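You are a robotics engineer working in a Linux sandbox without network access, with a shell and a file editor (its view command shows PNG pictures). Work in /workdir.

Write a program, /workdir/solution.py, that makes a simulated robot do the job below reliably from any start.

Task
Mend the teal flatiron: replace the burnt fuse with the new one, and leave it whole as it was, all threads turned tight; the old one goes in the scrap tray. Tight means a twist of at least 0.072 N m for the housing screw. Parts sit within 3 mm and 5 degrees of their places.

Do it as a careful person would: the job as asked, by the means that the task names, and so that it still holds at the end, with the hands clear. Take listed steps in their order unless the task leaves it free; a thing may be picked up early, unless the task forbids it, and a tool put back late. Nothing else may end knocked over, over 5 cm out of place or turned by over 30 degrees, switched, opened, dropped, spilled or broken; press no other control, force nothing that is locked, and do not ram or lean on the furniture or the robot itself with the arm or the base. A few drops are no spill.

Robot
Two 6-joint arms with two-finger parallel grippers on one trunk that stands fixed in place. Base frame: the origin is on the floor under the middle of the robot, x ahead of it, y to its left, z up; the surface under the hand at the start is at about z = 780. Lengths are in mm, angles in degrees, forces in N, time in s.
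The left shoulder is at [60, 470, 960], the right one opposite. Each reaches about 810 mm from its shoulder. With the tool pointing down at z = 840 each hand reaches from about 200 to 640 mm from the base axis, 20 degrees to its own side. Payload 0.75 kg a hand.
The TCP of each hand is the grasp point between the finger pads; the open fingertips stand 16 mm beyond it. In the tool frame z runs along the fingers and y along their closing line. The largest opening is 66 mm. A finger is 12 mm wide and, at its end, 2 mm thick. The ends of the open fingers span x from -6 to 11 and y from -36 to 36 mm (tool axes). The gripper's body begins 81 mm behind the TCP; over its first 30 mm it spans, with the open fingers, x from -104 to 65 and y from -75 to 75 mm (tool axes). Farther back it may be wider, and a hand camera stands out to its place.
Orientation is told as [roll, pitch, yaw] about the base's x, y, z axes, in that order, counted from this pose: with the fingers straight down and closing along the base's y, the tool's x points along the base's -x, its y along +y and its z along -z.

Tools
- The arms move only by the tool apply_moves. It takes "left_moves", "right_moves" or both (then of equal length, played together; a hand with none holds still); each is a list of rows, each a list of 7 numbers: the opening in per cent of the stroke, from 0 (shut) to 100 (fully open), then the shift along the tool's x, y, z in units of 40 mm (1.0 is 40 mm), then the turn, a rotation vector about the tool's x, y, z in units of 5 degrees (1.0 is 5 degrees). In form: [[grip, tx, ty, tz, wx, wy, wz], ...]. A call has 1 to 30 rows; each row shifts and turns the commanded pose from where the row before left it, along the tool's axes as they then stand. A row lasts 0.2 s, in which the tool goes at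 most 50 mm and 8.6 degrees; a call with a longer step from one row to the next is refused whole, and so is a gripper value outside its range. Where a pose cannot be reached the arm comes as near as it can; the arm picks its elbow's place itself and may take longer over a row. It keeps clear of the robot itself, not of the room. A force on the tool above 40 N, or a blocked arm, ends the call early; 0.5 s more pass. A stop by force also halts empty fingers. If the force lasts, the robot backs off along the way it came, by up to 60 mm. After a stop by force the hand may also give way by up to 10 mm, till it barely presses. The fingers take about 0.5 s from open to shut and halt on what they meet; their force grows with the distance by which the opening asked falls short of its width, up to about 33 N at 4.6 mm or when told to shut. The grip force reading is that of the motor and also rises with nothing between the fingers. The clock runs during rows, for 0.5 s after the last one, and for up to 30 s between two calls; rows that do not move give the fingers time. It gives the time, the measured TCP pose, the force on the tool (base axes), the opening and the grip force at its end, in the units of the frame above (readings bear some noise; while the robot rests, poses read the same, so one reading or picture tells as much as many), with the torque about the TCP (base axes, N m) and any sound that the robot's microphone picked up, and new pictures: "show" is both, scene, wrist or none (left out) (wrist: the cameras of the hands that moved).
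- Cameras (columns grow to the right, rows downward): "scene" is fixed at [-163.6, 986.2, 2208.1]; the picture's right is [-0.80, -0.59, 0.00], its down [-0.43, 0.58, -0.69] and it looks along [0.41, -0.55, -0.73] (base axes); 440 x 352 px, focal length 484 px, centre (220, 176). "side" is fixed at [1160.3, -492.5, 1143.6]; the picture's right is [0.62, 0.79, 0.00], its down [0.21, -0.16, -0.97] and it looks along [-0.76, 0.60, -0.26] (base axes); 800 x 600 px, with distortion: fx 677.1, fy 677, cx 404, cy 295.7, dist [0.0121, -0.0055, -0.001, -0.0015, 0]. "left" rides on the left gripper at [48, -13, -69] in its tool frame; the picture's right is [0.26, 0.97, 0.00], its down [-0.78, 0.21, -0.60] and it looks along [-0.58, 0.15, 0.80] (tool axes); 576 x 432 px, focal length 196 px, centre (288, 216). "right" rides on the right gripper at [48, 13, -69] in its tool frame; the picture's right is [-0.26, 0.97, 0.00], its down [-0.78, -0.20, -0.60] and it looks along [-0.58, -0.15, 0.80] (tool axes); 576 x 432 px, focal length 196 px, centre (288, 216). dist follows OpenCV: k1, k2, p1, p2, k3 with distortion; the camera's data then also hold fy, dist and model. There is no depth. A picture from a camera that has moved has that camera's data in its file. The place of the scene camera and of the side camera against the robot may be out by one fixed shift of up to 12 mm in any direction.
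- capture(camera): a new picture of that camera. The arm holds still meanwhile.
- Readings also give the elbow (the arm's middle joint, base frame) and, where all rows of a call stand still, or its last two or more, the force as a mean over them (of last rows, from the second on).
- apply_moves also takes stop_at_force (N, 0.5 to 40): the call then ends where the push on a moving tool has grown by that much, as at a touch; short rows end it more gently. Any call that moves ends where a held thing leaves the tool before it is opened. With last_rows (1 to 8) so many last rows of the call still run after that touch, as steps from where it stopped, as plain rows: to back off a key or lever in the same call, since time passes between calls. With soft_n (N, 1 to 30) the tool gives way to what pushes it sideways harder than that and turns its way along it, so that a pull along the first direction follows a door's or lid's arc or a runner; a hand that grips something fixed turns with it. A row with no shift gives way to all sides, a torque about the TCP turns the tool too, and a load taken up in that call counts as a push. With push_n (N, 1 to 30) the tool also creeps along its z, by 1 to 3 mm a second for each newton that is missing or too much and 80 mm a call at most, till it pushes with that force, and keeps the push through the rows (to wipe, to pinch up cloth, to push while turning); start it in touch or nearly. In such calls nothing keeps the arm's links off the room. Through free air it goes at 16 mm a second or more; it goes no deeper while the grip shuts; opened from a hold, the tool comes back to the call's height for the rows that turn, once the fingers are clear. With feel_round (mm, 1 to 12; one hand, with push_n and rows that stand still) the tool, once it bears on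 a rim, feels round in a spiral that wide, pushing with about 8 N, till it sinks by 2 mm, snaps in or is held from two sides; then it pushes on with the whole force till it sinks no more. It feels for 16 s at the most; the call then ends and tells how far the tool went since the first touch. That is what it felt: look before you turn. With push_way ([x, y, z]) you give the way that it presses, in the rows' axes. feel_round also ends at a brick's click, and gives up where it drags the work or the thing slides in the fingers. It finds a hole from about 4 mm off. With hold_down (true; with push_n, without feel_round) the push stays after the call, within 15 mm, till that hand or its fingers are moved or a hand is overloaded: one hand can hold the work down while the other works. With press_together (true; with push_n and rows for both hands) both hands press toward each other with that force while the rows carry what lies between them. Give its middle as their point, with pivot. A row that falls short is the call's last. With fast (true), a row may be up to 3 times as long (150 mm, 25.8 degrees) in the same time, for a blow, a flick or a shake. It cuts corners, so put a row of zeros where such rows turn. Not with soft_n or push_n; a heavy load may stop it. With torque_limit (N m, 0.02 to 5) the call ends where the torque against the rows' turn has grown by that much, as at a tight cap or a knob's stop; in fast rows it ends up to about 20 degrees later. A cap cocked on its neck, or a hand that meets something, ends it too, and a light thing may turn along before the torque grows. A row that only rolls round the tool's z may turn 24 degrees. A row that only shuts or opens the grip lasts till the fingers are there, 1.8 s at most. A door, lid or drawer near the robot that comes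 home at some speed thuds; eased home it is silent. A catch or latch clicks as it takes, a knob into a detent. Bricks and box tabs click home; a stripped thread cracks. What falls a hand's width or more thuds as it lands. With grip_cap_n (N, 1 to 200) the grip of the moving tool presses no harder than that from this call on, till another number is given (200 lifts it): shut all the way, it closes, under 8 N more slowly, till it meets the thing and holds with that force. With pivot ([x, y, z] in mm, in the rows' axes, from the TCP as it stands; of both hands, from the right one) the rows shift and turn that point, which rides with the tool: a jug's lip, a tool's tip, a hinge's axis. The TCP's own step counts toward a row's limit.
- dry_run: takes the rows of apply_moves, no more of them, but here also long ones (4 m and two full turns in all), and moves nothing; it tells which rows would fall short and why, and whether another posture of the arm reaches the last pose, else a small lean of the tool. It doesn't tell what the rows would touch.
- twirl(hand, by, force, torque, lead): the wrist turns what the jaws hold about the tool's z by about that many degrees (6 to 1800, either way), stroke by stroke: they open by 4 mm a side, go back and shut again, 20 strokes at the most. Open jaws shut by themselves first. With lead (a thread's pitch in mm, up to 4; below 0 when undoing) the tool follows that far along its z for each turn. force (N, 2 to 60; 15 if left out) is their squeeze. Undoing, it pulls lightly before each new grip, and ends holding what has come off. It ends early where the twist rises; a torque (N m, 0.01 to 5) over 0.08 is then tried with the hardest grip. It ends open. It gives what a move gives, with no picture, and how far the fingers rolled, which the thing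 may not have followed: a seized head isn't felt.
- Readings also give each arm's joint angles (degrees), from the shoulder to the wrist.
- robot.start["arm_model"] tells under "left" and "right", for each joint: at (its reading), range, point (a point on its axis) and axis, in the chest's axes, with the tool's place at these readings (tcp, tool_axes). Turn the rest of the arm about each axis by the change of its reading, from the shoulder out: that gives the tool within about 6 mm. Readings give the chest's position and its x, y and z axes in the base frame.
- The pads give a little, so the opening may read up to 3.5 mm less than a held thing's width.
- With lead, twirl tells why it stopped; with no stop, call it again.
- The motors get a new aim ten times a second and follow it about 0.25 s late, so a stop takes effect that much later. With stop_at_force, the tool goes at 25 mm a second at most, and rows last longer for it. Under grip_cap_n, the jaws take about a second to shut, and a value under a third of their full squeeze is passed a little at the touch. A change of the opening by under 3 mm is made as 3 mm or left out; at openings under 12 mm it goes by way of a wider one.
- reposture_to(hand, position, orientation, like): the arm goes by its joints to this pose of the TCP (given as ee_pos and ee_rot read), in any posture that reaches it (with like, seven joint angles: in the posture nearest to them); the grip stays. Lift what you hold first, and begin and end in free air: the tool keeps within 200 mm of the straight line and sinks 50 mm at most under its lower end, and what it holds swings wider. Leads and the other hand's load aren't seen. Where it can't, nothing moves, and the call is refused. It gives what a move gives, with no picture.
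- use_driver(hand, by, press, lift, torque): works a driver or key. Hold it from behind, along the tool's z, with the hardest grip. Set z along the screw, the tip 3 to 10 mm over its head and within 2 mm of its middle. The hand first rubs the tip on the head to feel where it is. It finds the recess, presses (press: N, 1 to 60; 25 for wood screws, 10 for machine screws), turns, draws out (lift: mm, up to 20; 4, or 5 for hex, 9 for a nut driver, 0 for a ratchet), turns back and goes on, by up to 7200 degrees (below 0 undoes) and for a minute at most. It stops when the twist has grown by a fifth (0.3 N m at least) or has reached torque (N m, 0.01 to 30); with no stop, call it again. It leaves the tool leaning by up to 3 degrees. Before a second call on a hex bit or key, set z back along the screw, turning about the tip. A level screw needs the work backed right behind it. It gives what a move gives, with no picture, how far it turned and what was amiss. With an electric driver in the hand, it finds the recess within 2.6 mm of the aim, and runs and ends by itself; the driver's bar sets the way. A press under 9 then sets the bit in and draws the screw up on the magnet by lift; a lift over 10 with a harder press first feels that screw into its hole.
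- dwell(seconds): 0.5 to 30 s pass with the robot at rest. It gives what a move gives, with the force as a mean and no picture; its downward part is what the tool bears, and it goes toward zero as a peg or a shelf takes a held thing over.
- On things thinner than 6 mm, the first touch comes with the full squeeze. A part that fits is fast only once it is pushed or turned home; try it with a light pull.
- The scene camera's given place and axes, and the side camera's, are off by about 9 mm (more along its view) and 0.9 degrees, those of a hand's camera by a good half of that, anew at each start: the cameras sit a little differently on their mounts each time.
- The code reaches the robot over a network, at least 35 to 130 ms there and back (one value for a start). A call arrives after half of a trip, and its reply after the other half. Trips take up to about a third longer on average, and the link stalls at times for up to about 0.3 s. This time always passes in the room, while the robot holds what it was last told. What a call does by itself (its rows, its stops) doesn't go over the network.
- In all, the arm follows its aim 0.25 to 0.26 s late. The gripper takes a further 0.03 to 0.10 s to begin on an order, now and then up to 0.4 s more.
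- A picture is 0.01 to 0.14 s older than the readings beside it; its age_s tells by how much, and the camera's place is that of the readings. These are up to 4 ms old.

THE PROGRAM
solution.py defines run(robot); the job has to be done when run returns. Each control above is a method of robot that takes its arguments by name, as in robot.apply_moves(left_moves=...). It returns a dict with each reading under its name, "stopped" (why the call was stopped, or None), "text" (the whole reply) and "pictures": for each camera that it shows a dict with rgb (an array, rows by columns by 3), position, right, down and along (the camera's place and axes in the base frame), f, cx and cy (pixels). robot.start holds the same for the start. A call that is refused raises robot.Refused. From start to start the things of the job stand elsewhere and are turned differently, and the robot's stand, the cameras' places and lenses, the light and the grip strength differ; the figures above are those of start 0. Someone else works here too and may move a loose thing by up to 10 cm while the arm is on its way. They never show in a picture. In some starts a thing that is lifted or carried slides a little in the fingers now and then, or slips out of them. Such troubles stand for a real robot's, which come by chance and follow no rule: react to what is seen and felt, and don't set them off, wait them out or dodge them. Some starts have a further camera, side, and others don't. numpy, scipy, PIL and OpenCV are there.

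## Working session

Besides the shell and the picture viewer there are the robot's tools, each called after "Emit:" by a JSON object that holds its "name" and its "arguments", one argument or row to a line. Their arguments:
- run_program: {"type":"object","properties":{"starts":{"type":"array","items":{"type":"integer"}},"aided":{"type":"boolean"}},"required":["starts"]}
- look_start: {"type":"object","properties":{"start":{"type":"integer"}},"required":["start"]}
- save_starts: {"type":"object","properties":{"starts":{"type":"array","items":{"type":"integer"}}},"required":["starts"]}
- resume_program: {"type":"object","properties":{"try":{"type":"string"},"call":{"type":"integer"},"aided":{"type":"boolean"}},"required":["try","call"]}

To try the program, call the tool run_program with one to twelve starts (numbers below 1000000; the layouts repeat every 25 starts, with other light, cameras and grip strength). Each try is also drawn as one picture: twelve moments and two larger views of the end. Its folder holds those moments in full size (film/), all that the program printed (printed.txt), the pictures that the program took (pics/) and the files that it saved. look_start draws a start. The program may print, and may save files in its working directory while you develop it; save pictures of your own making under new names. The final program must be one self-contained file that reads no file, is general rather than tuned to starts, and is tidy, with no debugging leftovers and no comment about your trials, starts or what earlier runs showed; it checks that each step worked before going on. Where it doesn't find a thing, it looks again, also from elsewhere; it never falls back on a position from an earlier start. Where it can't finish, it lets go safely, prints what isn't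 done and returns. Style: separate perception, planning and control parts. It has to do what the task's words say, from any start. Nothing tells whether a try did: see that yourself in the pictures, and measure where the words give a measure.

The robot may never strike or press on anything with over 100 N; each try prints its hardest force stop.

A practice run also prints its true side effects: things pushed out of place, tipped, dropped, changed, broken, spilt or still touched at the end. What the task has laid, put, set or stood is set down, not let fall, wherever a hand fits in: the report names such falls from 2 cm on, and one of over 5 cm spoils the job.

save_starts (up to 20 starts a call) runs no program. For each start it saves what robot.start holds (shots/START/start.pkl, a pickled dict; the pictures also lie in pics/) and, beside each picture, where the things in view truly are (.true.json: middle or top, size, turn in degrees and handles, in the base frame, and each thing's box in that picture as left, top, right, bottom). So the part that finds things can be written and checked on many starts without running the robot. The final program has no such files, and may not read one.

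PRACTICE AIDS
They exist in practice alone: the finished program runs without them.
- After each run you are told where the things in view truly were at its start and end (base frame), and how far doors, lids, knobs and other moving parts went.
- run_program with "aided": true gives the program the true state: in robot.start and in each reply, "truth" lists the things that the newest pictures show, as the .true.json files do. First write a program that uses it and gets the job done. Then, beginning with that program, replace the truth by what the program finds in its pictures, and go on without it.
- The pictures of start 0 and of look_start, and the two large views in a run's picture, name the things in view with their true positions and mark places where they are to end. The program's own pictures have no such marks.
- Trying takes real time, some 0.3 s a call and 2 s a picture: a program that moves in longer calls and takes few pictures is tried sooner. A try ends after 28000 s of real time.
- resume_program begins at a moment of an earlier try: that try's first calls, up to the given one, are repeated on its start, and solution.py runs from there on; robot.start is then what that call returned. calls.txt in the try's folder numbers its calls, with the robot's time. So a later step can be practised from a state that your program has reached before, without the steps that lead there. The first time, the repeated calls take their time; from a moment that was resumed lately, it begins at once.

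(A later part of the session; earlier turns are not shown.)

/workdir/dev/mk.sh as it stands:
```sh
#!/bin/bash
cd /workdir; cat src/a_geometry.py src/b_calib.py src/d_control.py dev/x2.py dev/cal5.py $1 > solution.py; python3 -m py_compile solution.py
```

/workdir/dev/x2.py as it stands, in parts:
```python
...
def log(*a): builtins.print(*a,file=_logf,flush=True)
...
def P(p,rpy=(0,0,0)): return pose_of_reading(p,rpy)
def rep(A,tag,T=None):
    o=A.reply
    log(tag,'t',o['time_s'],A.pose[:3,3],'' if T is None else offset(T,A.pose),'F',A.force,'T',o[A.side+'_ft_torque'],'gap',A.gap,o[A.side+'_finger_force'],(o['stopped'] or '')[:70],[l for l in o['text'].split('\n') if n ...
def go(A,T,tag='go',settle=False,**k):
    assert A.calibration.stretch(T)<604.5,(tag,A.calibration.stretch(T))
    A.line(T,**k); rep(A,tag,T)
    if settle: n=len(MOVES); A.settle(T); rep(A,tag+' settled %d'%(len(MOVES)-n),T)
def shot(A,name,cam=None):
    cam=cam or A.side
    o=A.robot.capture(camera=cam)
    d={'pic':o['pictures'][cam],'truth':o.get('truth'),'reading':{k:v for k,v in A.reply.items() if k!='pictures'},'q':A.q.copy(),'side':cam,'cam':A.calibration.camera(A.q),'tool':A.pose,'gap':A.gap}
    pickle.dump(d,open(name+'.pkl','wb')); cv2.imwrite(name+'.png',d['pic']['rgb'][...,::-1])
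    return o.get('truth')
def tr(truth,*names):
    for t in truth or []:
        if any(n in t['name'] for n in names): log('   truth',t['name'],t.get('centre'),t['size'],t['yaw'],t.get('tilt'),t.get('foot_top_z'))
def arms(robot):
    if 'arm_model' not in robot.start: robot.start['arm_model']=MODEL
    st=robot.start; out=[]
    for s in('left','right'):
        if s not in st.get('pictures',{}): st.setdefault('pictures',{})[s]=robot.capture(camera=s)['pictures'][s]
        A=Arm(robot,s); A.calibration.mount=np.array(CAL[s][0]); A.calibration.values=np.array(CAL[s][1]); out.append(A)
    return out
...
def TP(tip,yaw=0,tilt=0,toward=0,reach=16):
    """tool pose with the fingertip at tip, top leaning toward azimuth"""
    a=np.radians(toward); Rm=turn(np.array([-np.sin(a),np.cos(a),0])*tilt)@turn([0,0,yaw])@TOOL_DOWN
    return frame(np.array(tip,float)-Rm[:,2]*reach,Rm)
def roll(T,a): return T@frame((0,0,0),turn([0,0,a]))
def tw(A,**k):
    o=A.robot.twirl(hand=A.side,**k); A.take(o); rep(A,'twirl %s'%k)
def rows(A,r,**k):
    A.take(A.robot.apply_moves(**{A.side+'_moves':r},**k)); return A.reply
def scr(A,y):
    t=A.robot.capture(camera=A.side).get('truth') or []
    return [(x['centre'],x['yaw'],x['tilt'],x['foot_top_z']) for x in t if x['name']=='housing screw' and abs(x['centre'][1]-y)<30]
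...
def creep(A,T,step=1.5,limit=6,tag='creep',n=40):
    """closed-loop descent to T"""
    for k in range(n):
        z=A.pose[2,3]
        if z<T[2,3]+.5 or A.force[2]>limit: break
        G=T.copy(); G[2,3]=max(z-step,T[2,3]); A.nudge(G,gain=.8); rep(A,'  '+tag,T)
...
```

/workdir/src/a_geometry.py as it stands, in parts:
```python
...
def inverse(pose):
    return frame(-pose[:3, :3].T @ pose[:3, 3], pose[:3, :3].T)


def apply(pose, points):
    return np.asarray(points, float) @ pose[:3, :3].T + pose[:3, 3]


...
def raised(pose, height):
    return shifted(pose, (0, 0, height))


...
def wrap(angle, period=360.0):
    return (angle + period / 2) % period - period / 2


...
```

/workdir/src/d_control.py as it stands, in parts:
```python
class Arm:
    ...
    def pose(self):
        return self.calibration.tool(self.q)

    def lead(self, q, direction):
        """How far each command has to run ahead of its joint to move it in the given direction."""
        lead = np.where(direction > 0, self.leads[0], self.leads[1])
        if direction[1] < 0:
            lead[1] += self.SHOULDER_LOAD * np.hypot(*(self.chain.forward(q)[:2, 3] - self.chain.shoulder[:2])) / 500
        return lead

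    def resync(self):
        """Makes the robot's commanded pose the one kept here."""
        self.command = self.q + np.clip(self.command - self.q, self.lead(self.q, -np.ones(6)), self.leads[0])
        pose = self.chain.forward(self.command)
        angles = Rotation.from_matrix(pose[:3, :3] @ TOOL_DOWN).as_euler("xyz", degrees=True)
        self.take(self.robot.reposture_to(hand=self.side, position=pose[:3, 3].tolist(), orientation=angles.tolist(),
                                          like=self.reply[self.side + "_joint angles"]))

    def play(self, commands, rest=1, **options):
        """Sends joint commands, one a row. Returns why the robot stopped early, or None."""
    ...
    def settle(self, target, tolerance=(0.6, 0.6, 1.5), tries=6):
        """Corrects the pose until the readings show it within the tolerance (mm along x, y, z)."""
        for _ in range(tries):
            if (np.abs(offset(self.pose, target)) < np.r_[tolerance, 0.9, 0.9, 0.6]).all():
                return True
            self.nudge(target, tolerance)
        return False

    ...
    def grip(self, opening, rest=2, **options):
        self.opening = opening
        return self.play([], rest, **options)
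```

View /workdir/v/m.png

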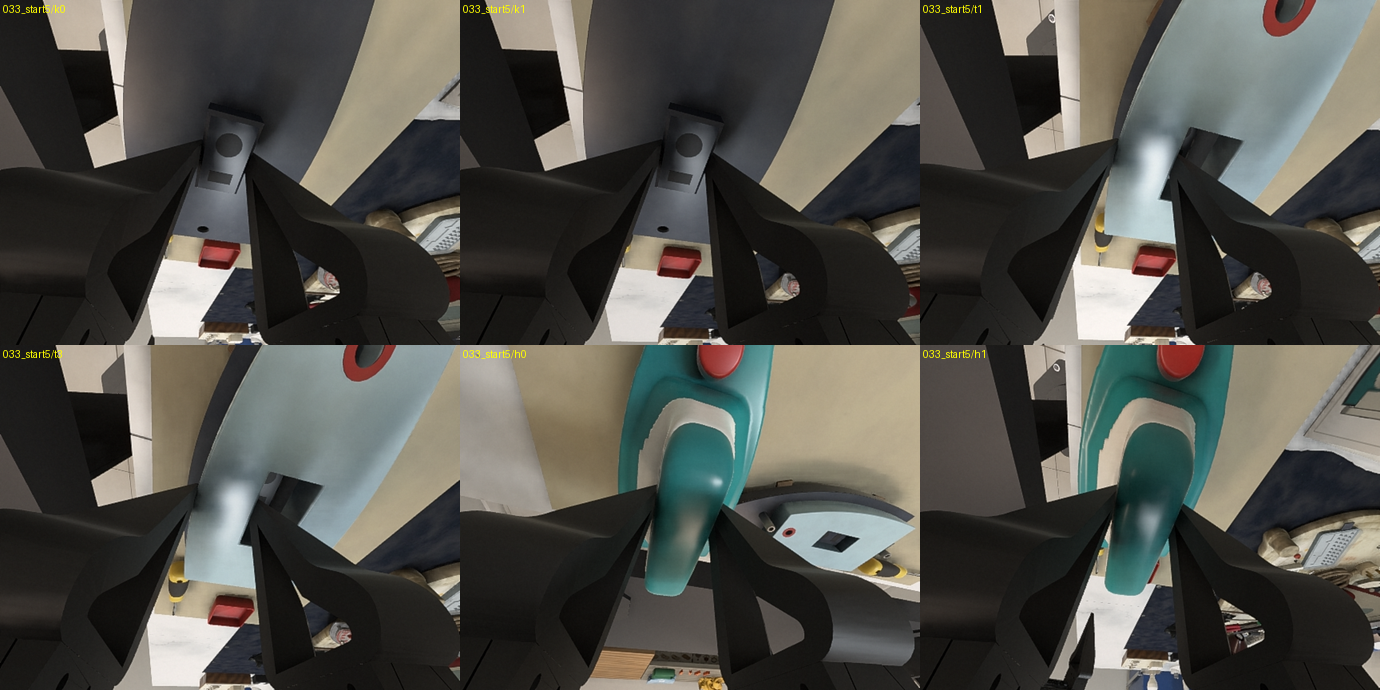

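```bash
cd /workdir
cat > dev/e25.py <<'EOF'
def run(robot):
    L,R=arms(robot); L.opening=0; R.opening=66; L.resync(); R.resync()
    Y=[0,0,-90]
    go(R,P([260,-120,960],[0,0,0]))
    T=P([357.3,114.8,914],[0,0,-89.2])
    go(L,raised(T,55),step=8); L.settle(raised(T,50)); rep(L,'above',T); tr(shot(L,'h2'),'housing','needle','sole')
    for z in (36,25,12,5):
        creep(L,raised(T,z),step=3,limit=2,tag='c'); tr(shot(L,'h%d'%z),'housing','needle'); 
    creep(L,raised(T,-3),step=2,limit=6,tag='c'); tr(shot(L,'h0'),'housing','needle')
    L.grip(60); rep(L,'open'); go(L,raised(T,80)); tr(shot(L,'h00'),'housing','needle','sole'); shot(L,'h00s','side')
EOF
dev/mk.sh dev/e25.py
```

```text
(no output)
```

Emit:
{"name": "resume_program", "arguments": {
  "try": "033_start5",
  "call": 914,
  "aided": true
}}

```text
start 5: the program ran to its end; ended at 1271 s after 29 calls; force stops 0; side effects: none; picture: runs/034_start5/film.png
truly, at the start (base frame, mm): black skirt middle [355.0, 133.0, 818.0], turned 90.0 degrees; teal housing middle [354.0, 132.0, 874.0], turned 90.0 degrees; new fuse middle [461.0, -13.0, 800.0], turned -53.0 degrees; housing screw middle [355.0, 214.0, 850.0], turned 90.0 degrees; red steam needle middle [355.0, 187.0, 841.0], turned 90.0 degrees; white heel rest middle [355.0, 16.0, 856.0], turned 90.0 degrees; scrap top [415.0, -190.0, 797.0], turned -90.0 degrees; cross screwdriver middle [300.0, -150.0, 808.0], turned -90.0 degrees; scrap tray middle [415.0, -190.0, 804.0], turned -90.0 degrees; grey soleplate middle [355.0, 118.0, 822.0], turned 90.0 degrees; iron job board middle [415.0, 120.0, 791.0], turned -90.0 degrees
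truly, at the end (base frame, mm): black skirt middle [355.0, 136.0, 818.0], turned 91.0 degrees; teal housing middle [355.0, 135.0, 874.0], turned 91.0 degrees; housing screw middle [356.0, 28.0, 855.0], turned -8.0 degrees; housing screw middle [352.0, 217.0, 855.0], turned -165.0 degrees; red steam needle middle [353.0, 189.0, 843.0], turned 84.0 degrees; white heel rest middle [555.0, 401.0, 818.0], turned -180.0 degrees; burnt fuse middle [278.0, 44.0, 802.0], turned 91.0 degrees; scrap top [415.0, -189.0, 797.0], turned -90.0 degrees; cross screwdriver middle [300.0, -149.0, 808.0], turned -90.0 degrees; grey soleplate middle [355.0, 121.0, 822.0], turned 91.0 degrees; iron job board middle [415.0, 121.0, 791.0], turned -90.0 degrees; scrap tray middle [415.0, -189.0, 804.0], turned -90.0 degrees
```

```bash
cd /workdir && sed -e 's/T \[[^]]*\]//' -e 's/  */ /g' runs/034_start5/log.txt | cut -c1-150; tail -1 runs/034_start5/calls.txt
```

```text
go t 1251.4 [ 259.6 -120.8 959.6] [-0.4 -0.8 -0.4 -0.1 0.1 0.1] F [-2.4 -3.5 -1.2] gap 65.8 0.1 
go t 1253.0 [357.2 114.3 964.4] [-0.1 -0.5 -4.6 0.5 0.3 -0.1] F [ 0.2 -0.6 -1.1] gap 29.4 32.9 
above t 1253.0 [357.2 114.3 964.4] [-0.1 -0.5 50.4 0.5 0.3 -0.1] F [ 0.2 -0.6 -1.1] gap 29.4 32.9 
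 truth teal housing [355.0, 135.0, 924.0] [247.0, 119.0, 105.0] 91.0 1 [871.0, 978.0]
 truth housing screw [357.0, 26.0, 900.0] [9.0, 9.0, 15.0] -17.0 1 [892.0, 907.0]
 truth housing screw [353.0, 215.0, 901.0] [9.0, 9.0, 15.0] -161.0 1 [893.0, 909.0]
 truth red steam needle [355.0, 188.0, 891.0] [22.0, 22.0, 66.0] 75.0 1 [858.0, 924.0]
 truth grey soleplate [355.0, 120.0, 822.0] [253.0, 106.0, 58.0] 91.0 0 [792.0, 851.0]
 c t 1254.1 [357.6 114.4 959.4] [ 0.3 -0.4 9.4 0.3 0.1 0.1] F [ 3.5 -3.8 -1.7] gap 29.4 32.9 
 c t 1255.1 [357. 115.3 953.4] [-0.3 0.5 3.4 1. 0.7 0.1] F [ 0.3 0.2 -1.5] gap 29.4 32.5 
 c t 1256.1 [357.5 114.3 947.4] [ 0.2 -0.5 -2.6 0.4 0.3 0.1] F [ 4. -4.5 -2.4] gap 29.4 33.3 
 truth teal housing [355.0, 134.0, 907.0] [247.0, 119.0, 105.0] 91.0 0 [854.0, 961.0]
 truth housing screw [358.0, 26.0, 883.0] [9.0, 9.0, 15.0] -17.0 0 [875.0, 890.0]
 truth housing screw [353.0, 215.0, 884.0] [9.0, 9.0, 15.0] -161.0 0 [876.0, 891.0]
 truth red steam needle [355.0, 188.0, 874.0] [22.0, 22.0, 66.0] 76.0 0 [841.0, 907.0]
 c t 1257.2 [356. 115.7 942. ] [-1.3 0.9 3. 1.1 0.9 0. ] F [ 0.1 -0.6 -0.4] gap 29.4 33.2 
 c t 1258.2 [357.4 114.8 936.4] [ 0.1 -0. -2.6 0.4 0.3 -0. ] F [ 3. -4.1 -2.4] gap 29.4 33.0 
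 truth teal housing [355.0, 135.0, 896.0] [247.0, 119.0, 105.0] 91.0 0 [843.0, 950.0]
 truth housing screw [358.0, 27.0, 872.0] [9.0, 9.0, 15.0] -17.0 0 [864.0, 879.0]
 truth housing screw [353.0, 216.0, 873.0] [9.0, 9.0, 15.0] -161.0 0 [865.0, 880.0]
 truth red steam needle [353.0, 191.0, 863.0] [22.0, 22.0, 66.0] 76.0 0 [830.0, 896.0]
 c t 1259.3 [357.3 114.8 930.1] [ 0. 0. 4.1 0.7 0.5 -0. ] F [ 0.5 -1.1 -0.8] gap 29.4 33.1 
 c t 1260.3 [357.7 114.9 925.6] [ 0.4 0.1 -0.4 0.4 0.2 -0. ] F [ 3. -4. -2.1] gap 29.4 33.3 
 truth teal housing [356.0, 135.0, 886.0] [247.0, 119.0, 105.0] 91.0 0 [832.0, 939.0]
 truth housing screw [358.0, 27.0, 861.0] [9.0, 9.0, 15.0] -17.0 0 [853.0, 868.0]
 truth housing screw [354.0, 216.0, 862.0] [9.0, 9.0, 15.0] -161.0 0 [855.0, 870.0]
 truth red steam needle [354.0, 190.0, 852.0] [22.0, 22.0, 66.0] 76.0 0 [819.0, 886.0]
 c t 1261.5 [356.1 115.9 919.1] [-1.2 1.1 0.1 0.7 0.5 -0. ] F [-0.3 -0.3 -0.7] gap 29.4 32.9 
 truth teal housing [354.0, 136.0, 879.0] [247.0, 119.0, 105.0] 91.0 1 [825.0, 933.0]
 truth housing screw [356.0, 28.0, 855.0] [9.0, 9.0, 15.0] -8.0 0 [848.0, 863.0]
 truth housing screw [352.0, 217.0, 856.0] [9.0, 9.0, 15.0] -165.0 1 [848.0, 864.0]
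 truth red steam needle [352.0, 191.0, 846.0] [22.0, 22.0, 66.0] 76.0 1 [813.0, 879.0]
 c t 1262.5 [356.7 115.1 915.8] [-0.6 0.3 4.8 0.7 0.6 0.2] F [-3. 0. 0.3] gap 29.4 32.6 
 c t 1263.5 [356.9 114.9 914.6] [-0.4 0.1 3.6 0.7 0.6 0.2] F [-4.1 4.1 0.8] gap 29.4 32.9 
 c t 1264.5 [357. 114.9 914.5] [-0.3 0.1 3.5 0.7 0.6 0.2] F [-5.6 6.4 3. ] gap 29.4 33.3 
 c t 1265.5 [357. 114.9 914.5] [-0.3 0.1 3.5 0.7 0.6 0.1] F [-6.4 7.4 4.1] gap 29.4 32.8 
 c t 1266.6 [357.1 114.7 914.5] [-0.2 -0.1 3.5 0.7 0.6 0.1] F [-5.4 5.9 8.1] gap 29.4 33.0 
 truth teal housing [355.0, 135.0, 875.0] [247.0, 119.0, 105.0] 91.0 0 [822.0, 927.0]
 truth housing screw [356.0, 28.0, 855.0] [9.0, 9.0, 15.0] -8.0 0 [848.0, 863.0]
 truth housing screw [352.0, 217.0, 855.0] [9.0, 9.0, 15.0] -165.0 0 [848.0, 863.0]
 truth red steam needle [353.0, 189.0, 843.0] [22.0, 22.0, 66.0] 84.0 0 [810.0, 876.0]
open t 1268.7 [357.1 114.6 914.3] F [ 1.5 -1.9 1.9] gap 59.4 0.1 
go t 1270.3 [358.1 115. 995. ] [ 0.8 0.2 1. 0.1 -0. -0.2] F [ 0. 0.3 -1.8] gap 59.4 0.0 
 truth teal housing [355.0, 135.0, 874.0] [247.0, 119.0, 105.0] 91.0 0 [821.0, 927.0]
 truth housing screw [356.0, 28.0, 855.0] [9.0, 9.0, 15.0] -8.0 0 [848.0, 863.0]
 truth housing screw [352.0, 217.0, 855.0] [9.0, 9.0, 15.0] -165.0 0 [848.0, 863.0]
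 truth red steam needle [353.0, 189.0, 843.0] [22.0, 22.0, 66.0] 84.0 0 [810.0, 876.0]
 truth grey soleplate [355.0, 121.0, 822.0] [253.0, 106.0, 58.0] 91.0 0 [792.0, 851.0]
943 1270.5 s capture
```

```bash
cd /workdir
cat >> dev/x2.py <<'EOF'
def strokes(A,n,half=22.5,sign=1,op=21,**k):
    Z=[0,0,0,0,0]; a=sign*half/5
    st=[[0,0]+Z]+[[0]+Z+[a]]*2+[[0,0]+Z]+[[op,0]+Z]+[[op]+Z+[-a]]*2+[[op,0]+Z]
    return rows(A,st*n,**k)
def heard(o): return [l for l in o['text'].split('\n') if 'heard' in l or l.startswith('stopped')]
EOF
cat > dev/e26.py <<'EOF'
def run(robot):
    L,R=arms(robot); L.opening=14; R.opening=66; L.resync()
    S=np.array([352.3,217,0])
    G=lambda z:TP(S+[0,-2.5,z],-90,10,90)
    go(L,G(940)); go(L,G(880)); go(L,G(868),step=4,settle=True); shot(L,'s0'); log(scr(L,217))
    go(L,G(859),step=3); L.settle(G(856.3),(.5,.5,.7)); rep(L,'at',G(856.3)); shot(L,'s1')
    rows(L,[[21,0,0,0,0,0,-4.5],[21,0,0,0,0,0,0]])
    for k in range(6):
        o=strokes(L,3); s=scr(L,217)
        log(k,o['time_s'],L.pose[:3,3],L.force,o['left_ft_torque'],L.gap,s,apply(inverse(L.pose),np.array(s[0][0])+[0,0,5]) if s else '',heard(o))
EOF
dev/mk.sh dev/e26.py
```

```text
(no output)
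```

Emit:
{"name": "resume_program", "arguments": {
  "try": "034_start5",
  "call": 943,
  "aided": true
}}

```text
start 5: the program ran to its end; ended at 1321 s after 25 calls; force stops 0; side effects: ti housing is still touched; picture: runs/035_start5/film.png
truly, at the start (base frame, mm): black skirt middle [355.0, 133.0, 818.0], turned 90.0 degrees; teal housing middle [354.0, 132.0, 874.0], turned 90.0 degrees; new fuse middle [461.0, -13.0, 800.0], turned -53.0 degrees; housing screw middle [355.0, 214.0, 850.0], turned 90.0 degrees; red steam needle middle [355.0, 187.0, 841.0], turned 90.0 degrees; white heel rest middle [355.0, 16.0, 856.0], turned 90.0 degrees; scrap top [415.0, -190.0, 797.0], turned -90.0 degrees; cross screwdriver middle [300.0, -150.0, 808.0], turned -90.0 degrees; scrap tray middle [415.0, -190.0, 804.0], turned -90.0 degrees; grey soleplate middle [355.0, 118.0, 822.0], turned 90.0 degrees; iron job board middle [415.0, 120.0, 791.0], turned -90.0 degrees
truly, at the end (base frame, mm): black skirt middle [354.0, 136.0, 818.0], turned 92.0 degrees; teal housing middle [353.0, 137.0, 874.0], turned 92.0 degrees; housing screw middle [357.0, 28.0, 855.0], turned -7.0 degrees; housing screw middle [351.0, 217.0, 853.0], turned -160.0 degrees; red steam needle middle [352.0, 190.0, 843.0], turned 84.0 degrees; white heel rest middle [555.0, 401.0, 818.0], turned -180.0 degrees; burnt fuse middle [278.0, 44.0, 802.0], turned 91.0 degrees; scrap top [415.0, -189.0, 797.0], turned -90.0 degrees; grey soleplate middle [354.0, 122.0, 822.0], turned 92.0 degrees; iron job board middle [415.0, 121.0, 791.0], turned -90.0 degrees; cross screwdriver middle [300.0, -149.0, 808.0], turned -90.0 degrees; scrap tray middle [415.0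, -189.0, 804.0], turned -90.0 degrees; iron leaflet middle [695.0, 400.0, 913.0], turned -90.0 degrees
```

```bash
cd /workdir && sed -e 's/  */ /g' runs/035_start5/log.txt | cut -c1-190; tail -1 runs/035_start5/calls.txt
```

```text
go t 1273.3 [351.5 217.1 957.3] [-0.8 -0.2 1.5 -0.2 -0.3 -0.1] F [ 2.3 -2.1 0.4] T [0.11, 0.09, -0.01] gap 14.3 0.0 
go t 1274.7 [352.4 216.6 894.8] [ 0.1 -0.6 -1. -0.3 -0.1 0.1] F [ 0.4 -1.3 2. ] T [0.09, 0.07, -0.01] gap 14.3 0.1 
go t 1276.1 [352.3 217.7 883.1] [ 0. 0.4 -0.7 0. 0.1 -0.1] F [-1. 0.4 1.5] T [0.01, 0.03, -0.01] gap 14.3 0.1 
go settled 0 t 1276.1 [352.3 217.7 883.1] [ 0. 0.4 -0.7 0. 0.1 -0.1] F [-1. 0.4 1.5] T [0.01, 0.03, -0.01] gap 14.3 0.1 
[([352.0, 217.0, 855.0], -165.0, 0, [848.0, 863.0])]
go t 1277.8 [352.7 217.8 875.4] [0.4 0.6 0.6 0.1 0. 0. ] F [1.7 0.1 1.6] T [0.08, 0.1, 0.01] gap 14.3 0.0 
at t 1279.7 [352.2 217.6 871.8] [-0.1 0.3 -0.2 0.1 -0. 0.1] F [ 1.1 -0.5 1.4] T [0.1, 0.07, -0.02] gap 14.3 0.1 
0 1287.7 [352.6 216. 871.3] [0. 0.6 2.3] [-0.05, -0.13, -0.01] 14.0 [([351.0, 217.0, 855.0], 72.0, 0, [847.0, 862.0])] [ 3.4 -0.4 11. ] []
1 1294.5 [352.9 215.7 871.4] [ 0.4 -0.6 2.5] [-0.04, -0.1, 0.01] 14.0 [([351.0, 217.0, 855.0], -43.0, 0, [847.0, 862.0])] [ 3.8 -0.5 11. ] []
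2 1301.0 [352.4 215.7 871.4] [ 1. -0.3 2. ] [0.04, 0.0, -0.03] 14.0 [([351.0, 217.0, 854.0], -161.0, 0, [847.0, 862.0])] [ 3.7 -0. 11.9] []
3 1307.8 [353.3 215.5 871.3] [ 2.3 -1.3 4.9] [0.07, 0.02, -0.05] 14.0 [([351.0, 217.0, 854.0], 77.0, 0, [846.0, 862.0])] [ 4.3 -0.8 11.8] []
4 1314.2 [353.1 215.4 871.3] [ 0.7 -2. 5. ] [0.04, 0.04, -0.01] 14.0 [([351.0, 217.0, 854.0], -38.0, 0, [846.0, 861.0])] [ 4.3 -0.6 11.8] []
5 1320.7 [353.1 215.5 871.3] [ 1.5 -0.8 3.6] [0.07, -0.07, -0.06] 14.0 [([351.0, 217.0, 853.0], -160.0, 0, [846.0, 861.0])] [ 4.3 -0.6 12.8] []
968 1320.8 s capture
```

```bash
cd /workdir
cat >> dev/x2.py <<'EOF'
def strokes2(A,n,half=22.5,sign=1,op=21,**k):
    Z=[0,0,0,0,0]; a=sign*half/5
    st=[[op,0]+Z]+[[op]+Z+[-a]]*2+[[op,0]+Z]+[[0,0]+Z]+[[0]+Z+[a]]*2+[[0,0]+Z]
    return rows(A,st*n,**k)
EOF
cat > dev/e27.py <<'EOF'
def run(robot):
    L,R=arms(robot); L.opening=14; R.opening=66; L.resync()
    S=np.array([351.2,217,0])
    G=lambda z:TP(S+[0,-2.5,z],-90,10,90)
    go(L,G(860)); L.settle(G(857),(.5,.5,.7)); rep(L,'at',G(857)); shot(L,'s1')
    rows(L,[[21,0,0,0,0,0,4.5],[21,0,0,0,0,0,0]]); last=0
    for k in range(16):
        o=strokes2(L,3); s=scr(L,217)
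        log(k,o['time_s'],L.pose[:3,3],L.force,o['left_ft_torque'],'roll',L.q[5].round(2),L.gap,s,apply(inverse(L.pose),np.array(s[0][0])+[0,0,5]) if s else '',heard(o))
        if abs(wrap(s[0][1]-last))<15 and k: break
        last=s[0][1]
EOF
dev/mk.sh dev/e27.py
```

```text
(no output)
```

Emit:
{"name": "resume_program", "arguments": {
  "try": "035_start5",
  "call": 968,
  "aided": true
}}

```text
start 5: the program ran to its end; ended at 1427 s after 32 calls; force stops 0; side effects: ti housing is still touched; ti screw is still touched; picture: runs/036_start5/film.png
truly, at the start (base frame, mm): black skirt middle [355.0, 133.0, 818.0], turned 90.0 degrees; teal housing middle [354.0, 132.0, 874.0], turned 90.0 degrees; new fuse middle [461.0, -13.0, 800.0], turned -53.0 degrees; housing screw middle [355.0, 214.0, 850.0], turned 90.0 degrees; red steam needle middle [355.0, 187.0, 841.0], turned 90.0 degrees; white heel rest middle [355.0, 16.0, 856.0], turned 90.0 degrees; scrap top [415.0, -190.0, 797.0], turned -90.0 degrees; cross screwdriver middle [300.0, -150.0, 808.0], turned -90.0 degrees; scrap tray middle [415.0, -190.0, 804.0], turned -90.0 degrees; grey soleplate middle [355.0, 118.0, 822.0], turned 90.0 degrees; iron job board middle [415.0, 120.0, 791.0], turned -90.0 degrees
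truly, at the end (base frame, mm): black skirt middle [353.0, 139.0, 818.0], turned 90.0 degrees; teal housing middle [352.0, 138.0, 874.0], turned 90.0 degrees; housing screw middle [354.0, 31.0, 855.0], turned -9.0 degrees; housing screw middle [353.0, 220.0, 850.0], turned 175.0 degrees; red steam needle middle [352.0, 193.0, 843.0], turned 82.0 degrees; white heel rest middle [554.0, 401.0, 818.0], turned -180.0 degrees; burnt fuse middle [276.0, 44.0, 801.0], turned 94.0 degrees; scrap top [414.0, -189.0, 797.0], turned -90.0 degrees; grey soleplate middle [353.0, 124.0, 822.0], turned 90.0 degrees; iron job board middle [414.0, 121.0, 791.0], turned -90.0 degrees; cross screwdriver middle [299.0, -149.0, 808.0], turned -90.0 degrees; scrap tray middle [414.0, -189.0, 804.0], turned -90.0 degrees; iron leaflet middle [695.0, 400.0, 913.0], turned -90.0 degrees
```

```bash
cd /workdir && sed -e 's/  */ /g' runs/036_start5/log.txt | cut -c1-190; tail -1 runs/036_start5/calls.txt
```

```text
go t 1323.3 [351. 217.8 876.4] [-0.2 0.5 0.7 0.1 0. 0.2] F [ 2.9 -2.7 -0.6] T [-0.08, -0.01, 0.03] gap 13.7 0.1 
at t 1324.3 [351. 217.6 873. ] [-0.2 0.3 0.2 0.2 0.1 -0.3] F [-0.4 0.4 1.9] T [0.07, 0.1, -0.06] gap 13.7 0.0 
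0 1333.0 [351.5 217.6 871.1] [-1. 1.6 3.4] [-0.06, -0.04, 0.05] roll 81.98 7.8 [([351.0, 217.0, 853.0], 74.0, 1, [846.0, 861.0])] [ 1.3 -1.1 13. ] []
1 1340.5 [351.5 217.8 871.1] [-0.2 1. 3.3] [-0.12, -0.04, 0.09] roll 81.46 7.8 [([351.0, 217.0, 853.0], -46.0, 1, [845.0, 861.0])] [ 1.1 -1. 13.1] []
2 1347.8 [351.7 218.1 871.1] [0.4 1.7 5.8] [-0.01, -0.03, 0.01] roll 81.9 7.8 [([351.0, 217.0, 853.0], -170.0, 0, [845.0, 860.0])] [ 0.8 -1.1 13.1] []
3 1355.5 [351.6 218. 871.2] [ 1. -0.2 4.1] [-0.05, 0.02, 0.02] roll 82.2 7.8 [([351.0, 217.0, 852.0], 65.0, 0, [845.0, 860.0])] [ 1. -1.1 14.2] []
4 1363.2 [351.4 217.7 871. ] [-0.6 0.3 6.2] [0.03, 0.02, 0.02] roll 82.07 7.8 [([351.0, 217.0, 852.0], -61.0, 0, [845.0, 860.0])] [ 1.4 -1. 13.9] []
5 1371.2 [351.4 217.7 871.2] [-0.4 0.5 2.4] [-0.01, -0.03, 0.02] roll 81.91 7.6 [([351.0, 217.0, 852.0], 177.0, 0, [844.0, 859.0])] [ 1.4 -1. 14.1] []
6 1378.0 [351.6 217.5 871.1] [1.3 2.3 5.5] [0.08, 0.11, 0.0] roll 81.88 7.8 [([352.0, 218.0, 852.0], 56.0, 0, [844.0, 859.0])] [ 2.8 -0.7 13.8] []
7 1386.1 [351.6 218.2 871. ] [0.6 1.2 5.1] [-0.02, 0.0, 0.04] roll 81.71 7.8 [([352.0, 218.0, 851.0], -69.0, 0, [844.0, 859.0])] [ 2.3 -0.5 14.8] []
8 1394.3 [351.8 218.7 871.2] [-1.9 1.5 3.5] [0.03, 0.02, -0.02] roll 82.2 7.3 [([352.0, 218.0, 851.0], 167.0, 1, [843.0, 859.0])] [ 1.7 -0.5 15.2] []
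9 1402.2 [351.9 218.5 871.1] [0.4 3.1 3.8] [0.06, 0.03, 0.03] roll 82.1 7.3 [([352.0, 219.0, 851.0], 44.0, 0, [843.0, 858.0])] [ 2.8 -1.1 14.8] []
10 1410.5 [352.2 218.6 871.2] [1.3 2.2 4.2] [0.05, 0.04, -0.02] roll 81.98 7.6 [([352.0, 219.0, 850.0], -84.0, 1, [843.0, 858.0])] [ 2.7 -1.4 16. ] []
11 1418.5 [351.9 218.2 871.3] [ 0.1 1.6 -0.1] [-0.08, -0.09, 0.09] roll 81.88 7.3 [([353.0, 220.0, 850.0], 180.0, 1, [843.0, 858.0])] [ 4.6 -0.8 15.8] []
12 1426.4 [352.3 218.8 871. ] [0.7 2.1 6.5] [0.02, 0.05, 0.05] roll 81.79 7.3 [([353.0, 220.0, 850.0], 175.0, 1, [843.0, 858.0])] [ 3.7 -0.9 15.6] []
1000 1426.5 s capture
```

```bash
cd /workdir
cat > dev/e28.py <<'EOF'
def run(robot):
    L,R=arms(robot); L.opening=14; R.opening=66; L.grip(14); L.resync()
    t=[x for x in shot(L,'h') if 'screw' in x['name']][0]; log(t)
    S=np.array([353,219.7,0])
    G=lambda z:TP(S+[0,-2.5,z],-90,10,90)
    for lim in (.06,.09,.12,.16,.22):
        L.resync(); go(L,roll(G(859),-12)); L.settle(roll(G(856.8),-12),(.5,.5,.7)); L.play([L.q+(L.lead(L.q,np.ones(6))+L.lead(L.q,-np.ones(6)))/2]); L.grip(0); rep(L,'grip'); q0=L.q[5]
        o=rows(L,[[0,0,0,0,0,0,.5]]*10,torque_limit=lim); s=scr(L,217)
        log(lim,o['time_s'],L.pose[:3,3],L.force,o['left_ft_torque'],'roll',(L.q[5]-q0).round(2),L.gap,s,heard(o))
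        L.command=L.q.copy(); L.grip(14)
    L.resync(); L.settle(roll(G(856.8),-12),(.5,.5,.7))
    tw(L,by=25,force=30,torque=.1,lead=.8); log(L.reply['text']); log(scr(L,217))
EOF
dev/mk.sh dev/e28.py
```

```text
(no output)
```

Emit:
{"name": "resume_program", "arguments": {
  "try": "036_start5",
  "call": 1000,
  "aided": true
}}

```text
start 5: the program ran to its end; ended at 1500 s after 63 calls; force stops 0; side effects: none; picture: runs/037_start5/film.png
truly, at the start (base frame, mm): black skirt middle [355.0, 133.0, 818.0], turned 90.0 degrees; teal housing middle [354.0, 132.0, 874.0], turned 90.0 degrees; new fuse middle [461.0, -13.0, 800.0], turned -53.0 degrees; housing screw middle [355.0, 214.0, 850.0], turned 90.0 degrees; red steam needle middle [355.0, 187.0, 841.0], turned 90.0 degrees; white heel rest middle [355.0, 16.0, 856.0], turned 90.0 degrees; scrap top [415.0, -190.0, 797.0], turned -90.0 degrees; cross screwdriver middle [300.0, -150.0, 808.0], turned -90.0 degrees; scrap tray middle [415.0, -190.0, 804.0], turned -90.0 degrees; grey soleplate middle [355.0, 118.0, 822.0], turned 90.0 degrees; iron job board middle [415.0, 120.0, 791.0], turned -90.0 degrees
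truly, at the end (base frame, mm): black skirt middle [353.0, 138.0, 818.0], turned 90.0 degrees; teal housing middle [352.0, 137.0, 874.0], turned 90.0 degrees; housing screw middle [353.0, 30.0, 855.0], turned -9.0 degrees; housing screw middle [353.0, 219.0, 850.0], turned 173.0 degrees; red steam needle middle [353.0, 192.0, 843.0], turned 81.0 degrees; white heel rest middle [554.0, 401.0, 818.0], turned -180.0 degrees; burnt fuse middle [276.0, 44.0, 801.0], turned 94.0 degrees; scrap top [414.0, -189.0, 797.0], turned -90.0 degrees; grey soleplate middle [353.0, 123.0, 822.0], turned 90.0 degrees; iron job board middle [414.0, 121.0, 791.0], turned -90.0 degrees; cross screwdriver middle [299.0, -149.0, 808.0], turned -90.0 degrees; scrap tray middle [414.0, -189.0, 804.0], turned -90.0 degrees; iron leaflet middle [695.0, 400.0, 913.0], turned -90.0 degrees
```

```bash
cd /workdir && sed -e 's/  */ /g' runs/037_start5/log.txt | grep -v '^right\|^left\|^chest'| cut -c1-330; tail -1 runs/037_start5/calls.txt
```

```text
{'name': 'housing screw', 'centre': [354.0, 31.0, 855.0], 'size': [9.0, 9.0, 15.0], 'yaw': -9.0, 'tilt': 0, 'foot_top_z': [848.0, 863.0]}
go t 1431.7 [352.2 220.5 874.4] [-0.8 0.5 -0.3 0.2 0.1 -0.1] F [ 2.5 -1.4 -1.5] T [0.01, -0.09, 0.03] gap 14.3 0.1 
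grip t 1435.9 [353.5 220.5 872.2] F [ 1.6 -0. -0.2] T [-0.03, 0.02, 0.04] gap 7.3 32.8 
0.06 1438.6 [353.1 219.9 872.3] [ 0.1 -0.1 0.1] [-0.03, 0.02, 0.03] roll 24.6 7.3 [([353.0, 220.0, 850.0], 175.0, 0, [843.0, 858.0])] []
go t 1442.3 [353.3 220.2 876.1] [ 0.3 0.2 1.3 -0.1 0.1 -0.1] F [ 0.2 -0.8 -1.7] T [0.02, -0.02, -0.02] gap 14.3 0.0 
grip t 1447.5 [353.9 220.6 872.8] F [ 3.8 -2.2 -0.2] T [0.02, 0.05, 0.01] gap 7.0 33.2 
0.09 1450.2 [353. 219.7 873.4] [-0.1 0.7 -0.6] [0.12, 0.06, 0.12] roll 24.26 6.4 [([353.0, 220.0, 850.0], 174.0, 1, [843.0, 858.0])] []
go t 1453.8 [354.2 219.1 874.7] [ 1.2 -0.9 -0.1 -0.2 -0.4 0.1] F [ 3.8 -2.1 -0.7] T [0.04, 0.12, -0.03] gap 14.3 0.1 
grip t 1461.2 [353.6 221. 872.7] F [ 1.6 -0.3 -0. ] T [0.01, 0.05, 0.04] gap 7.0 32.9 
0.12 1463.9 [353. 219.6 873.5] [-0.6 -0.2 5.3] [0.11, 0.13, 0.06] roll 24.72 6.4 [([353.0, 219.0, 850.0], 173.0, 0, [843.0, 858.0])] []
go t 1468.4 [352.7 220.3 874.6] [-0.3 0.3 -0.2 0.1 0.1 -0.2] F [-1.6 0.3 0.6] T [0.0, -0.05, 0.0] gap 14.0 0.2 
grip t 1476.6 [353.5 220. 872. ] F [ 1.9 -1. -0. ] T [-0.01, 0.01, 0.0] gap 7.3 33.0 
0.16 1479.2 [353.1 219.8 872.1] [0.8 0.5 0.2] [0.04, -0.02, -0.02] roll 25.14 7.3 [([352.0, 219.0, 850.0], 174.0, 0, [843.0, 858.0])] []
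go t 1482.8 [352.7 220.2 875.5] [-0.3 0.2 0.7 0.1 0.2 0. ] F [ 2.5 -2.5 -0.2] T [-0.02, 0.1, 0.04] gap 14.3 0.0 
grip t 1489.0 [353.4 220.4 872.3] F [ 0.9 -0.4 0. ] T [-0.02, 0.01, 0.03] gap 7.3 32.8 
0.22 1491.6 [353. 220. 872.4] [-1.7 0.9 0.8] [-0.05, -0.06, 0.0] roll 24.5 7.0 [([352.0, 219.0, 850.0], 173.0, 0, [843.0, 858.0])] []
twirl {'by': 25, 'force': 30, 'torque': 0.1, 'lead': 0.8} t 1500.3 [353.4 219.2 875.4] F [ 0.4 -0.1 -1.1] T [-0.02, -0.05, 0.02] gap 14.3 0.1 ['fingers rolled: 25.0', 'strokes: 1']
time_s: 1500.3
fingers rolled: 25.0
strokes: 1
[([353.0, 219.0, 850.0], 173.0, 0, [843.0, 858.0])]
1063 1500.4 s capture
```

```bash
cd /workdir && cat > dev/e29.py <<'EOF'
def tz(A): return round(float(np.array(A.reply[A.side+'_ft_torque'])@A.read_pose[:3,2]),3)
def run(robot):
    L,R=arms(robot); L.opening=14; R.opening=66; L.grip(14); L.resync()
    S=np.array([352.6,219.3,0])
    G=lambda z:TP(S+[0,-2.5,z],-90,10,90)
    for grip,z in ((21,862),(0,855.6)):
      for lim,step in ((.02,2),(.02,4.4),(.05,2),(.05,4.4),(.09,4.4),(.14,4.4)):
        L.resync(); go(L,roll(G(z+1.5),-22)); L.settle(roll(G(z),-22),(.5,.5,.7),tries=4); 
        if not grip: L.grip(0); rep(L,'grip')
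        q0=L.q[5]
        o=rows(L,[[grip,0,0,0,0,0,step]]*int(8.9/step),torque_limit=lim); s=scr(L,217) if not grip else ''
        log('##',grip,lim,step,L.pose[:3,3],L.force,tz(L),'roll',(L.q[5]-q0).round(2),L.gap,s,heard(o))
        L.command=L.q.copy()
        if not grip: L.grip(14)
EOF
dev/mk.sh dev/e29.py
```

```text
(no output)
```

Emit:
{"name": "resume_program", "arguments": {
  "try": "036_start5",
  "call": 1000,
  "aided": true
}}

```text
start 5: the program ran to its end; ended at 1526 s after 91 calls; force stops 0; side effects: none; picture: runs/038_start5/film.png
truly, at the start (base frame, mm): black skirt middle [355.0, 133.0, 818.0], turned 90.0 degrees; teal housing middle [354.0, 132.0, 874.0], turned 90.0 degrees; new fuse middle [461.0, -13.0, 800.0], turned -53.0 degrees; housing screw middle [355.0, 214.0, 850.0], turned 90.0 degrees; red steam needle middle [355.0, 187.0, 841.0], turned 90.0 degrees; white heel rest middle [355.0, 16.0, 856.0], turned 90.0 degrees; scrap top [415.0, -190.0, 797.0], turned -90.0 degrees; cross screwdriver middle [300.0, -150.0, 808.0], turned -90.0 degrees; scrap tray middle [415.0, -190.0, 804.0], turned -90.0 degrees; grey soleplate middle [355.0, 118.0, 822.0], turned 90.0 degrees; iron job board middle [415.0, 120.0, 791.0], turned -90.0 degrees
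truly, at the end (base frame, mm): black skirt middle [353.0, 138.0, 818.0], turned 91.0 degrees; teal housing middle [352.0, 137.0, 874.0], turned 91.0 degrees; housing screw middle [354.0, 30.0, 855.0], turned -8.0 degrees; housing screw middle [352.0, 219.0, 850.0], turned 175.0 degrees; red steam needle middle [352.0, 192.0, 843.0], turned 77.0 degrees; white heel rest middle [554.0, 401.0, 818.0], turned -180.0 degrees; burnt fuse middle [276.0, 44.0, 801.0], turned 94.0 degrees; scrap top [414.0, -189.0, 797.0], turned -90.0 degrees; grey soleplate middle [353.0, 123.0, 822.0], turned 91.0 degrees; iron job board middle [414.0, 121.0, 791.0], turned -90.0 degrees; cross screwdriver middle [299.0, -149.0, 808.0], turned -90.0 degrees; scrap tray middle [414.0, -189.0, 804.0], turned -90.0 degrees; iron leaflet middle [695.0, 400.0, 913.0], turned -90.0 degrees
```

```bash
cd /workdir && sed -e 's/  */ /g' runs/038_start5/log.txt | grep '^##\|^grip'| cut -c1-330; tail -1 runs/038_start5/calls.txt
```

```text
## 21 0.02 2 [352.1 220.2 876.4] [-1. 2. 0.5] -0.007 roll 39.85 14.3 []
## 21 0.02 4.4 [352.2 220.3 877. ] [-0.8 -0.9 1.5] 0.028 roll 44.18 14.3 []
## 21 0.05 2 [352.6 218.5 877.2] [-2.1 1.2 0. ] -0.013 roll 39.9 14.3 []
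## 21 0.05 4.4 [353.4 219.5 877.9] [ 2.1 -0.9 -1.5] 0.039 roll 43.88 14.3 []
## 21 0.09 4.4 [352.4 219.1 878.9] [ 1.3 -0.3 -1. ] 0.023 roll 43.5 14.3 []
## 21 0.14 4.4 [350.9 219.5 876.9] [-0.8 1. 0.9] 0.042 roll 43.58 14.3 []
grip t 1477.3 [353.7 220.2 871.1] F [ 1.5 -0.1 1.8] T [0.03, -0.01, 0.0] gap 7.3 32.8 
## 0 0.02 2 [353.8 220.3 871. ] [ 1.3 -2.3 1.3] 0.025 roll 8.92 7.3 [([353.0, 220.0, 850.0], 175.0, 0, [843.0, 858.0])] ['stopped in row 3 (left hand): the torque grew by the amount asked; the commanded pose is now the measured one']
grip t 1485.9 [353.6 220. 871.2] F [-0.9 0.5 0.9] T [0.03, -0.01, -0.02] gap 7.3 32.9 
## 0 0.02 4.4 [353.7 220.3 871.2] [ 0.1 0.7 -2.5] 0.015 roll 4.3 7.3 [([352.0, 219.0, 850.0], 175.0, 0, [843.0, 858.0])] ['stopped in row 2 (left hand): the torque grew by the amount asked; the commanded pose is now the measured one']
grip t 1494.9 [353.1 220.1 870.9] F [1.9 2.9 6.1] T [0.19, 0.0, -0.01] gap 7.3 33.0 
## 0 0.05 2 [352.3 218.9 871.2] [0. 2.2 3.5] 0.011 roll 39.59 7.3 [([352.0, 218.0, 850.0], 175.0, 0, [843.0, 858.0])] []
grip t 1505.9 [353.5 219.5 871.2] F [-1.9 0.7 1.7] T [0.09, 0.09, -0.01] gap 7.3 32.8 
## 0 0.05 4.4 [353.9 219.5 871. ] [-2. 0.2 3.6] -0.026 roll 43.12 7.3 [([353.0, 218.0, 850.0], 175.0, 0, [843.0, 858.0])] []
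grip t 1514.0 [352.9 219.8 871.1] F [1.7 0.2 1.3] T [-0.04, -0.07, 0.03] gap 7.3 33.7 
## 0 0.09 4.4 [352.4 219.5 871. ] [-0.8 0.5 4.6] 0.005 roll 43.89 7.3 [([352.0, 219.0, 850.0], 175.0, 0, [843.0, 858.0])] []
grip t 1523.9 [353.1 219.8 871.5] F [-1.4 0. -0.1] T [-0.04, -0.18, 0.06] gap 7.3 33.2 
## 0 0.14 4.4 [352.5 220. 871.5] [-3.5 1.5 0.2] -0.021 roll 43.29 7.3 [([352.0, 219.0, 850.0], 175.0, 0, [843.0, 858.0])] []
1091 1526.4 s apply_moves
```

```bash
cd /workdir
cat >> dev/x2.py <<'EOF'
def tz(A): return round(float(np.array(A.reply[A.side+'_ft_torque'])@A.read_pose[:3,2]),3)
def series(L,S,tests,z=856.2):
    G=lambda z:TP(np.array(S)+[0,-2.5,z],-90,10,90)
    for cap,a in tests:
        L.resync(); go(L,roll(G(z+1.5),-a)); L.settle(roll(G(z),-a),(.5,.5,.7),tries=4)
        L.grip(0,grip_cap_n=cap,rest=4); f=L.reply['left_finger_force']; q0=L.q[5]
        o=rows(L,[[0,0,0,0,0,0,a/5]]*2); t=shot(L,'h')
        s=[x for x in t if x['name']=='housing screw' and abs(x['centre'][1]-S[1])<30][0]; h=[x for x in t if 'teal' in x['name']][0]
        log('##',cap,f,a,L.pose[:3,3],L.force,tz(L),'roll',(L.q[5]-q0).round(2),L.gap,s['centre'],s['yaw'],h['yaw'],heard(o))
        L.command=L.q.copy(); L.grip(14); S=[(S[0]+s['centre'][0])/2,(S[1]+s['centre'][1])/2,0]
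EOF
cat > dev/e30.py <<'EOF'
def run(robot):
    L,R=arms(robot); L.opening=14; R.opening=66; L.grip(14); L.resync()
    go(L,TP([355,214,900],-90,10,90)); s=scr(L,217); log(s); S=np.array(s[0][0])*[1,1,0]
    go(L,TP(S+[0,-2.5,865],-90,10,90),step=8)
    series(L,S,[(200,18),(200,18),(8,-18),(12,-18),(16,-18),(21,-18),(27,-18),(200,-18),(200,-18),(200,-18),(200,18),(200,18),(200,18),(200,18),(200,18)])
EOF
dev/mk.sh dev/e30.py
```

```text
(no output)
```

Emit:
{"name": "resume_program", "arguments": {
  "try": "012_start5",
  "call": 69,
  "aided": true
}}

```text
start 5: the program ran to its end; ended at 239 s after 136 calls; force stops 0; side effects: none; picture: runs/039_start5/film.png
truly, at the start (base frame, mm): black skirt middle [355.0, 133.0, 818.0], turned 90.0 degrees; teal housing middle [354.0, 132.0, 874.0], turned 90.0 degrees; new fuse middle [461.0, -13.0, 800.0], turned -53.0 degrees; housing screw middle [355.0, 214.0, 850.0], turned 90.0 degrees; red steam needle middle [355.0, 187.0, 841.0], turned 90.0 degrees; white heel rest middle [355.0, 16.0, 856.0], turned 90.0 degrees; scrap top [415.0, -190.0, 797.0], turned -90.0 degrees; cross screwdriver middle [300.0, -150.0, 808.0], turned -90.0 degrees; scrap tray middle [415.0, -190.0, 804.0], turned -90.0 degrees; grey soleplate middle [355.0, 118.0, 822.0], turned 90.0 degrees; iron job board middle [415.0, 120.0, 791.0], turned -90.0 degrees
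truly, at the end (base frame, mm): black skirt middle [355.0, 139.0, 818.0], turned 91.0 degrees; teal housing middle [354.0, 138.0, 874.0], turned 91.0 degrees; new fuse middle [461.0, -13.0, 800.0], turned -53.0 degrees; housing screw middle [356.0, 31.0, 850.0], turned 91.0 degrees; housing screw middle [353.0, 220.0, 850.0], turned 138.0 degrees; red steam needle middle [354.0, 193.0, 841.0], turned 91.0 degrees; white heel rest middle [498.0, 418.0, 837.0], turned 91.0 degrees; scrap top [415.0, -190.0, 797.0], turned -90.0 degrees; grey soleplate middle [355.0, 124.0, 822.0], turned 91.0 degrees; iron job board middle [415.0, 120.0, 791.0], turned -90.0 degrees; cross screwdriver middle [300.0, -150.0, 808.0], turned -90.0 degrees; scrap tray middle [415.0, -190.0, 804.0], turned -90.0 degrees; iron leaflet middle [695.0, 400.0, 913.0], turned -90.0 degrees
truly, parts that move: large fibre router front antenna turns from 4 (shut) to 95 (open) degrees: 4.4 at the start, 4.4 to 4.4 on the way, 4.4 at the end
```

```bash
cd /workdir && sed -e 's/  */ /g' runs/039_start5/log.txt | grep '^##\|^\['| cut -c1-330; tail -1 runs/039_start5/calls.txt
```

```text
[([354.0, 221.0, 850.0], 91.0, 0, [843.0, 858.0])]
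## 200 32.9 18 [354.7 222.2 871.4] [1.1 0. 3.3] 0.042 roll 35.58 7.3 [354.0, 221.0, 850.0] 90.0 91.0 []
## 200 24.1 18 [354.5 219.7 874.6] [-6.2 3.7 8.8] -0.042 roll 35.32 0.0 [354.0, 221.0, 850.0] 89.0 91.0 []
## 8 6.5 -18 [354.9 222.1 871.6] [ 0. 1.4 -0.1] -0.005 roll -35.99 8.1 [354.0, 221.0, 850.0] 89.0 91.0 []
## 12 21.2 -18 [356.1 223. 873.9] [0.4 1.1 3.2] 0.026 roll -36.24 0.0 [354.0, 221.0, 850.0] 116.0 91.0 ['stopped in row 2 (left hand): the held thing left the tool; the commanded pose is now the measured one']
## 16 25.5 -18 [354.8 222.1 871.6] [0.3 0.7 2.1] 0.009 roll -34.9 7.6 [354.0, 221.0, 850.0] 133.0 91.0 []
## 21 22.9 -18 [354.9 222. 872. ] [0.5 0.8 0.8] -0.01 roll -35.6 7.6 [354.0, 221.0, 850.0] 170.0 91.0 []
## 27 27.4 -18 [354.9 221.3 871.6] [ 1.5 -1.2 1.7] 0.047 roll -35.6 7.8 [354.0, 221.0, 851.0] -160.0 91.0 []
## 200 33.3 -18 [355.1 221.6 871.3] [-1.8 2.6 -0.1] 0.028 roll -35.0 7.3 [354.0, 221.0, 851.0] -136.0 91.0 []
## 200 33.2 -18 [354.9 221.3 872.2] [ 2.5 -1. -0.6] 0.015 roll -35.23 7.3 [354.0, 221.0, 851.0] -100.0 91.0 []
## 200 32.7 -18 [355.1 220.8 872.1] [ 0.3 0.7 -0.3] 0.01 roll -35.55 7.8 [354.0, 221.0, 851.0] -71.0 91.0 []
## 200 33.2 18 [354.4 221.6 871.9] [ 4.9 -1.8 0. ] 0.022 roll 35.33 7.8 [354.0, 221.0, 851.0] -105.0 91.0 []
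## 200 33.2 18 [354.4 220. 871.6] [-5.2 2.1 7.8] -0.058 roll 35.37 7.3 [354.0, 221.0, 851.0] -133.0 91.0 []
## 200 33.0 18 [354.3 221.6 871.5] [ 2. -1.1 0.3] -0.021 roll 35.49 7.3 [354.0, 221.0, 851.0] -169.0 91.0 []
## 200 22.8 18 [357.2 220.4 876.4] [ 0.6 -0.4 -0.6] -0.031 roll 36.31 0.0 [354.0, 220.0, 850.0] 178.0 91.0 []
## 200 32.7 18 [354.1 221.7 870.9] [-0.4 1.1 4.8] -0.058 roll 35.69 7.3 [353.0, 220.0, 850.0] 138.0 91.0 []
205 238.5 s apply_moves
```

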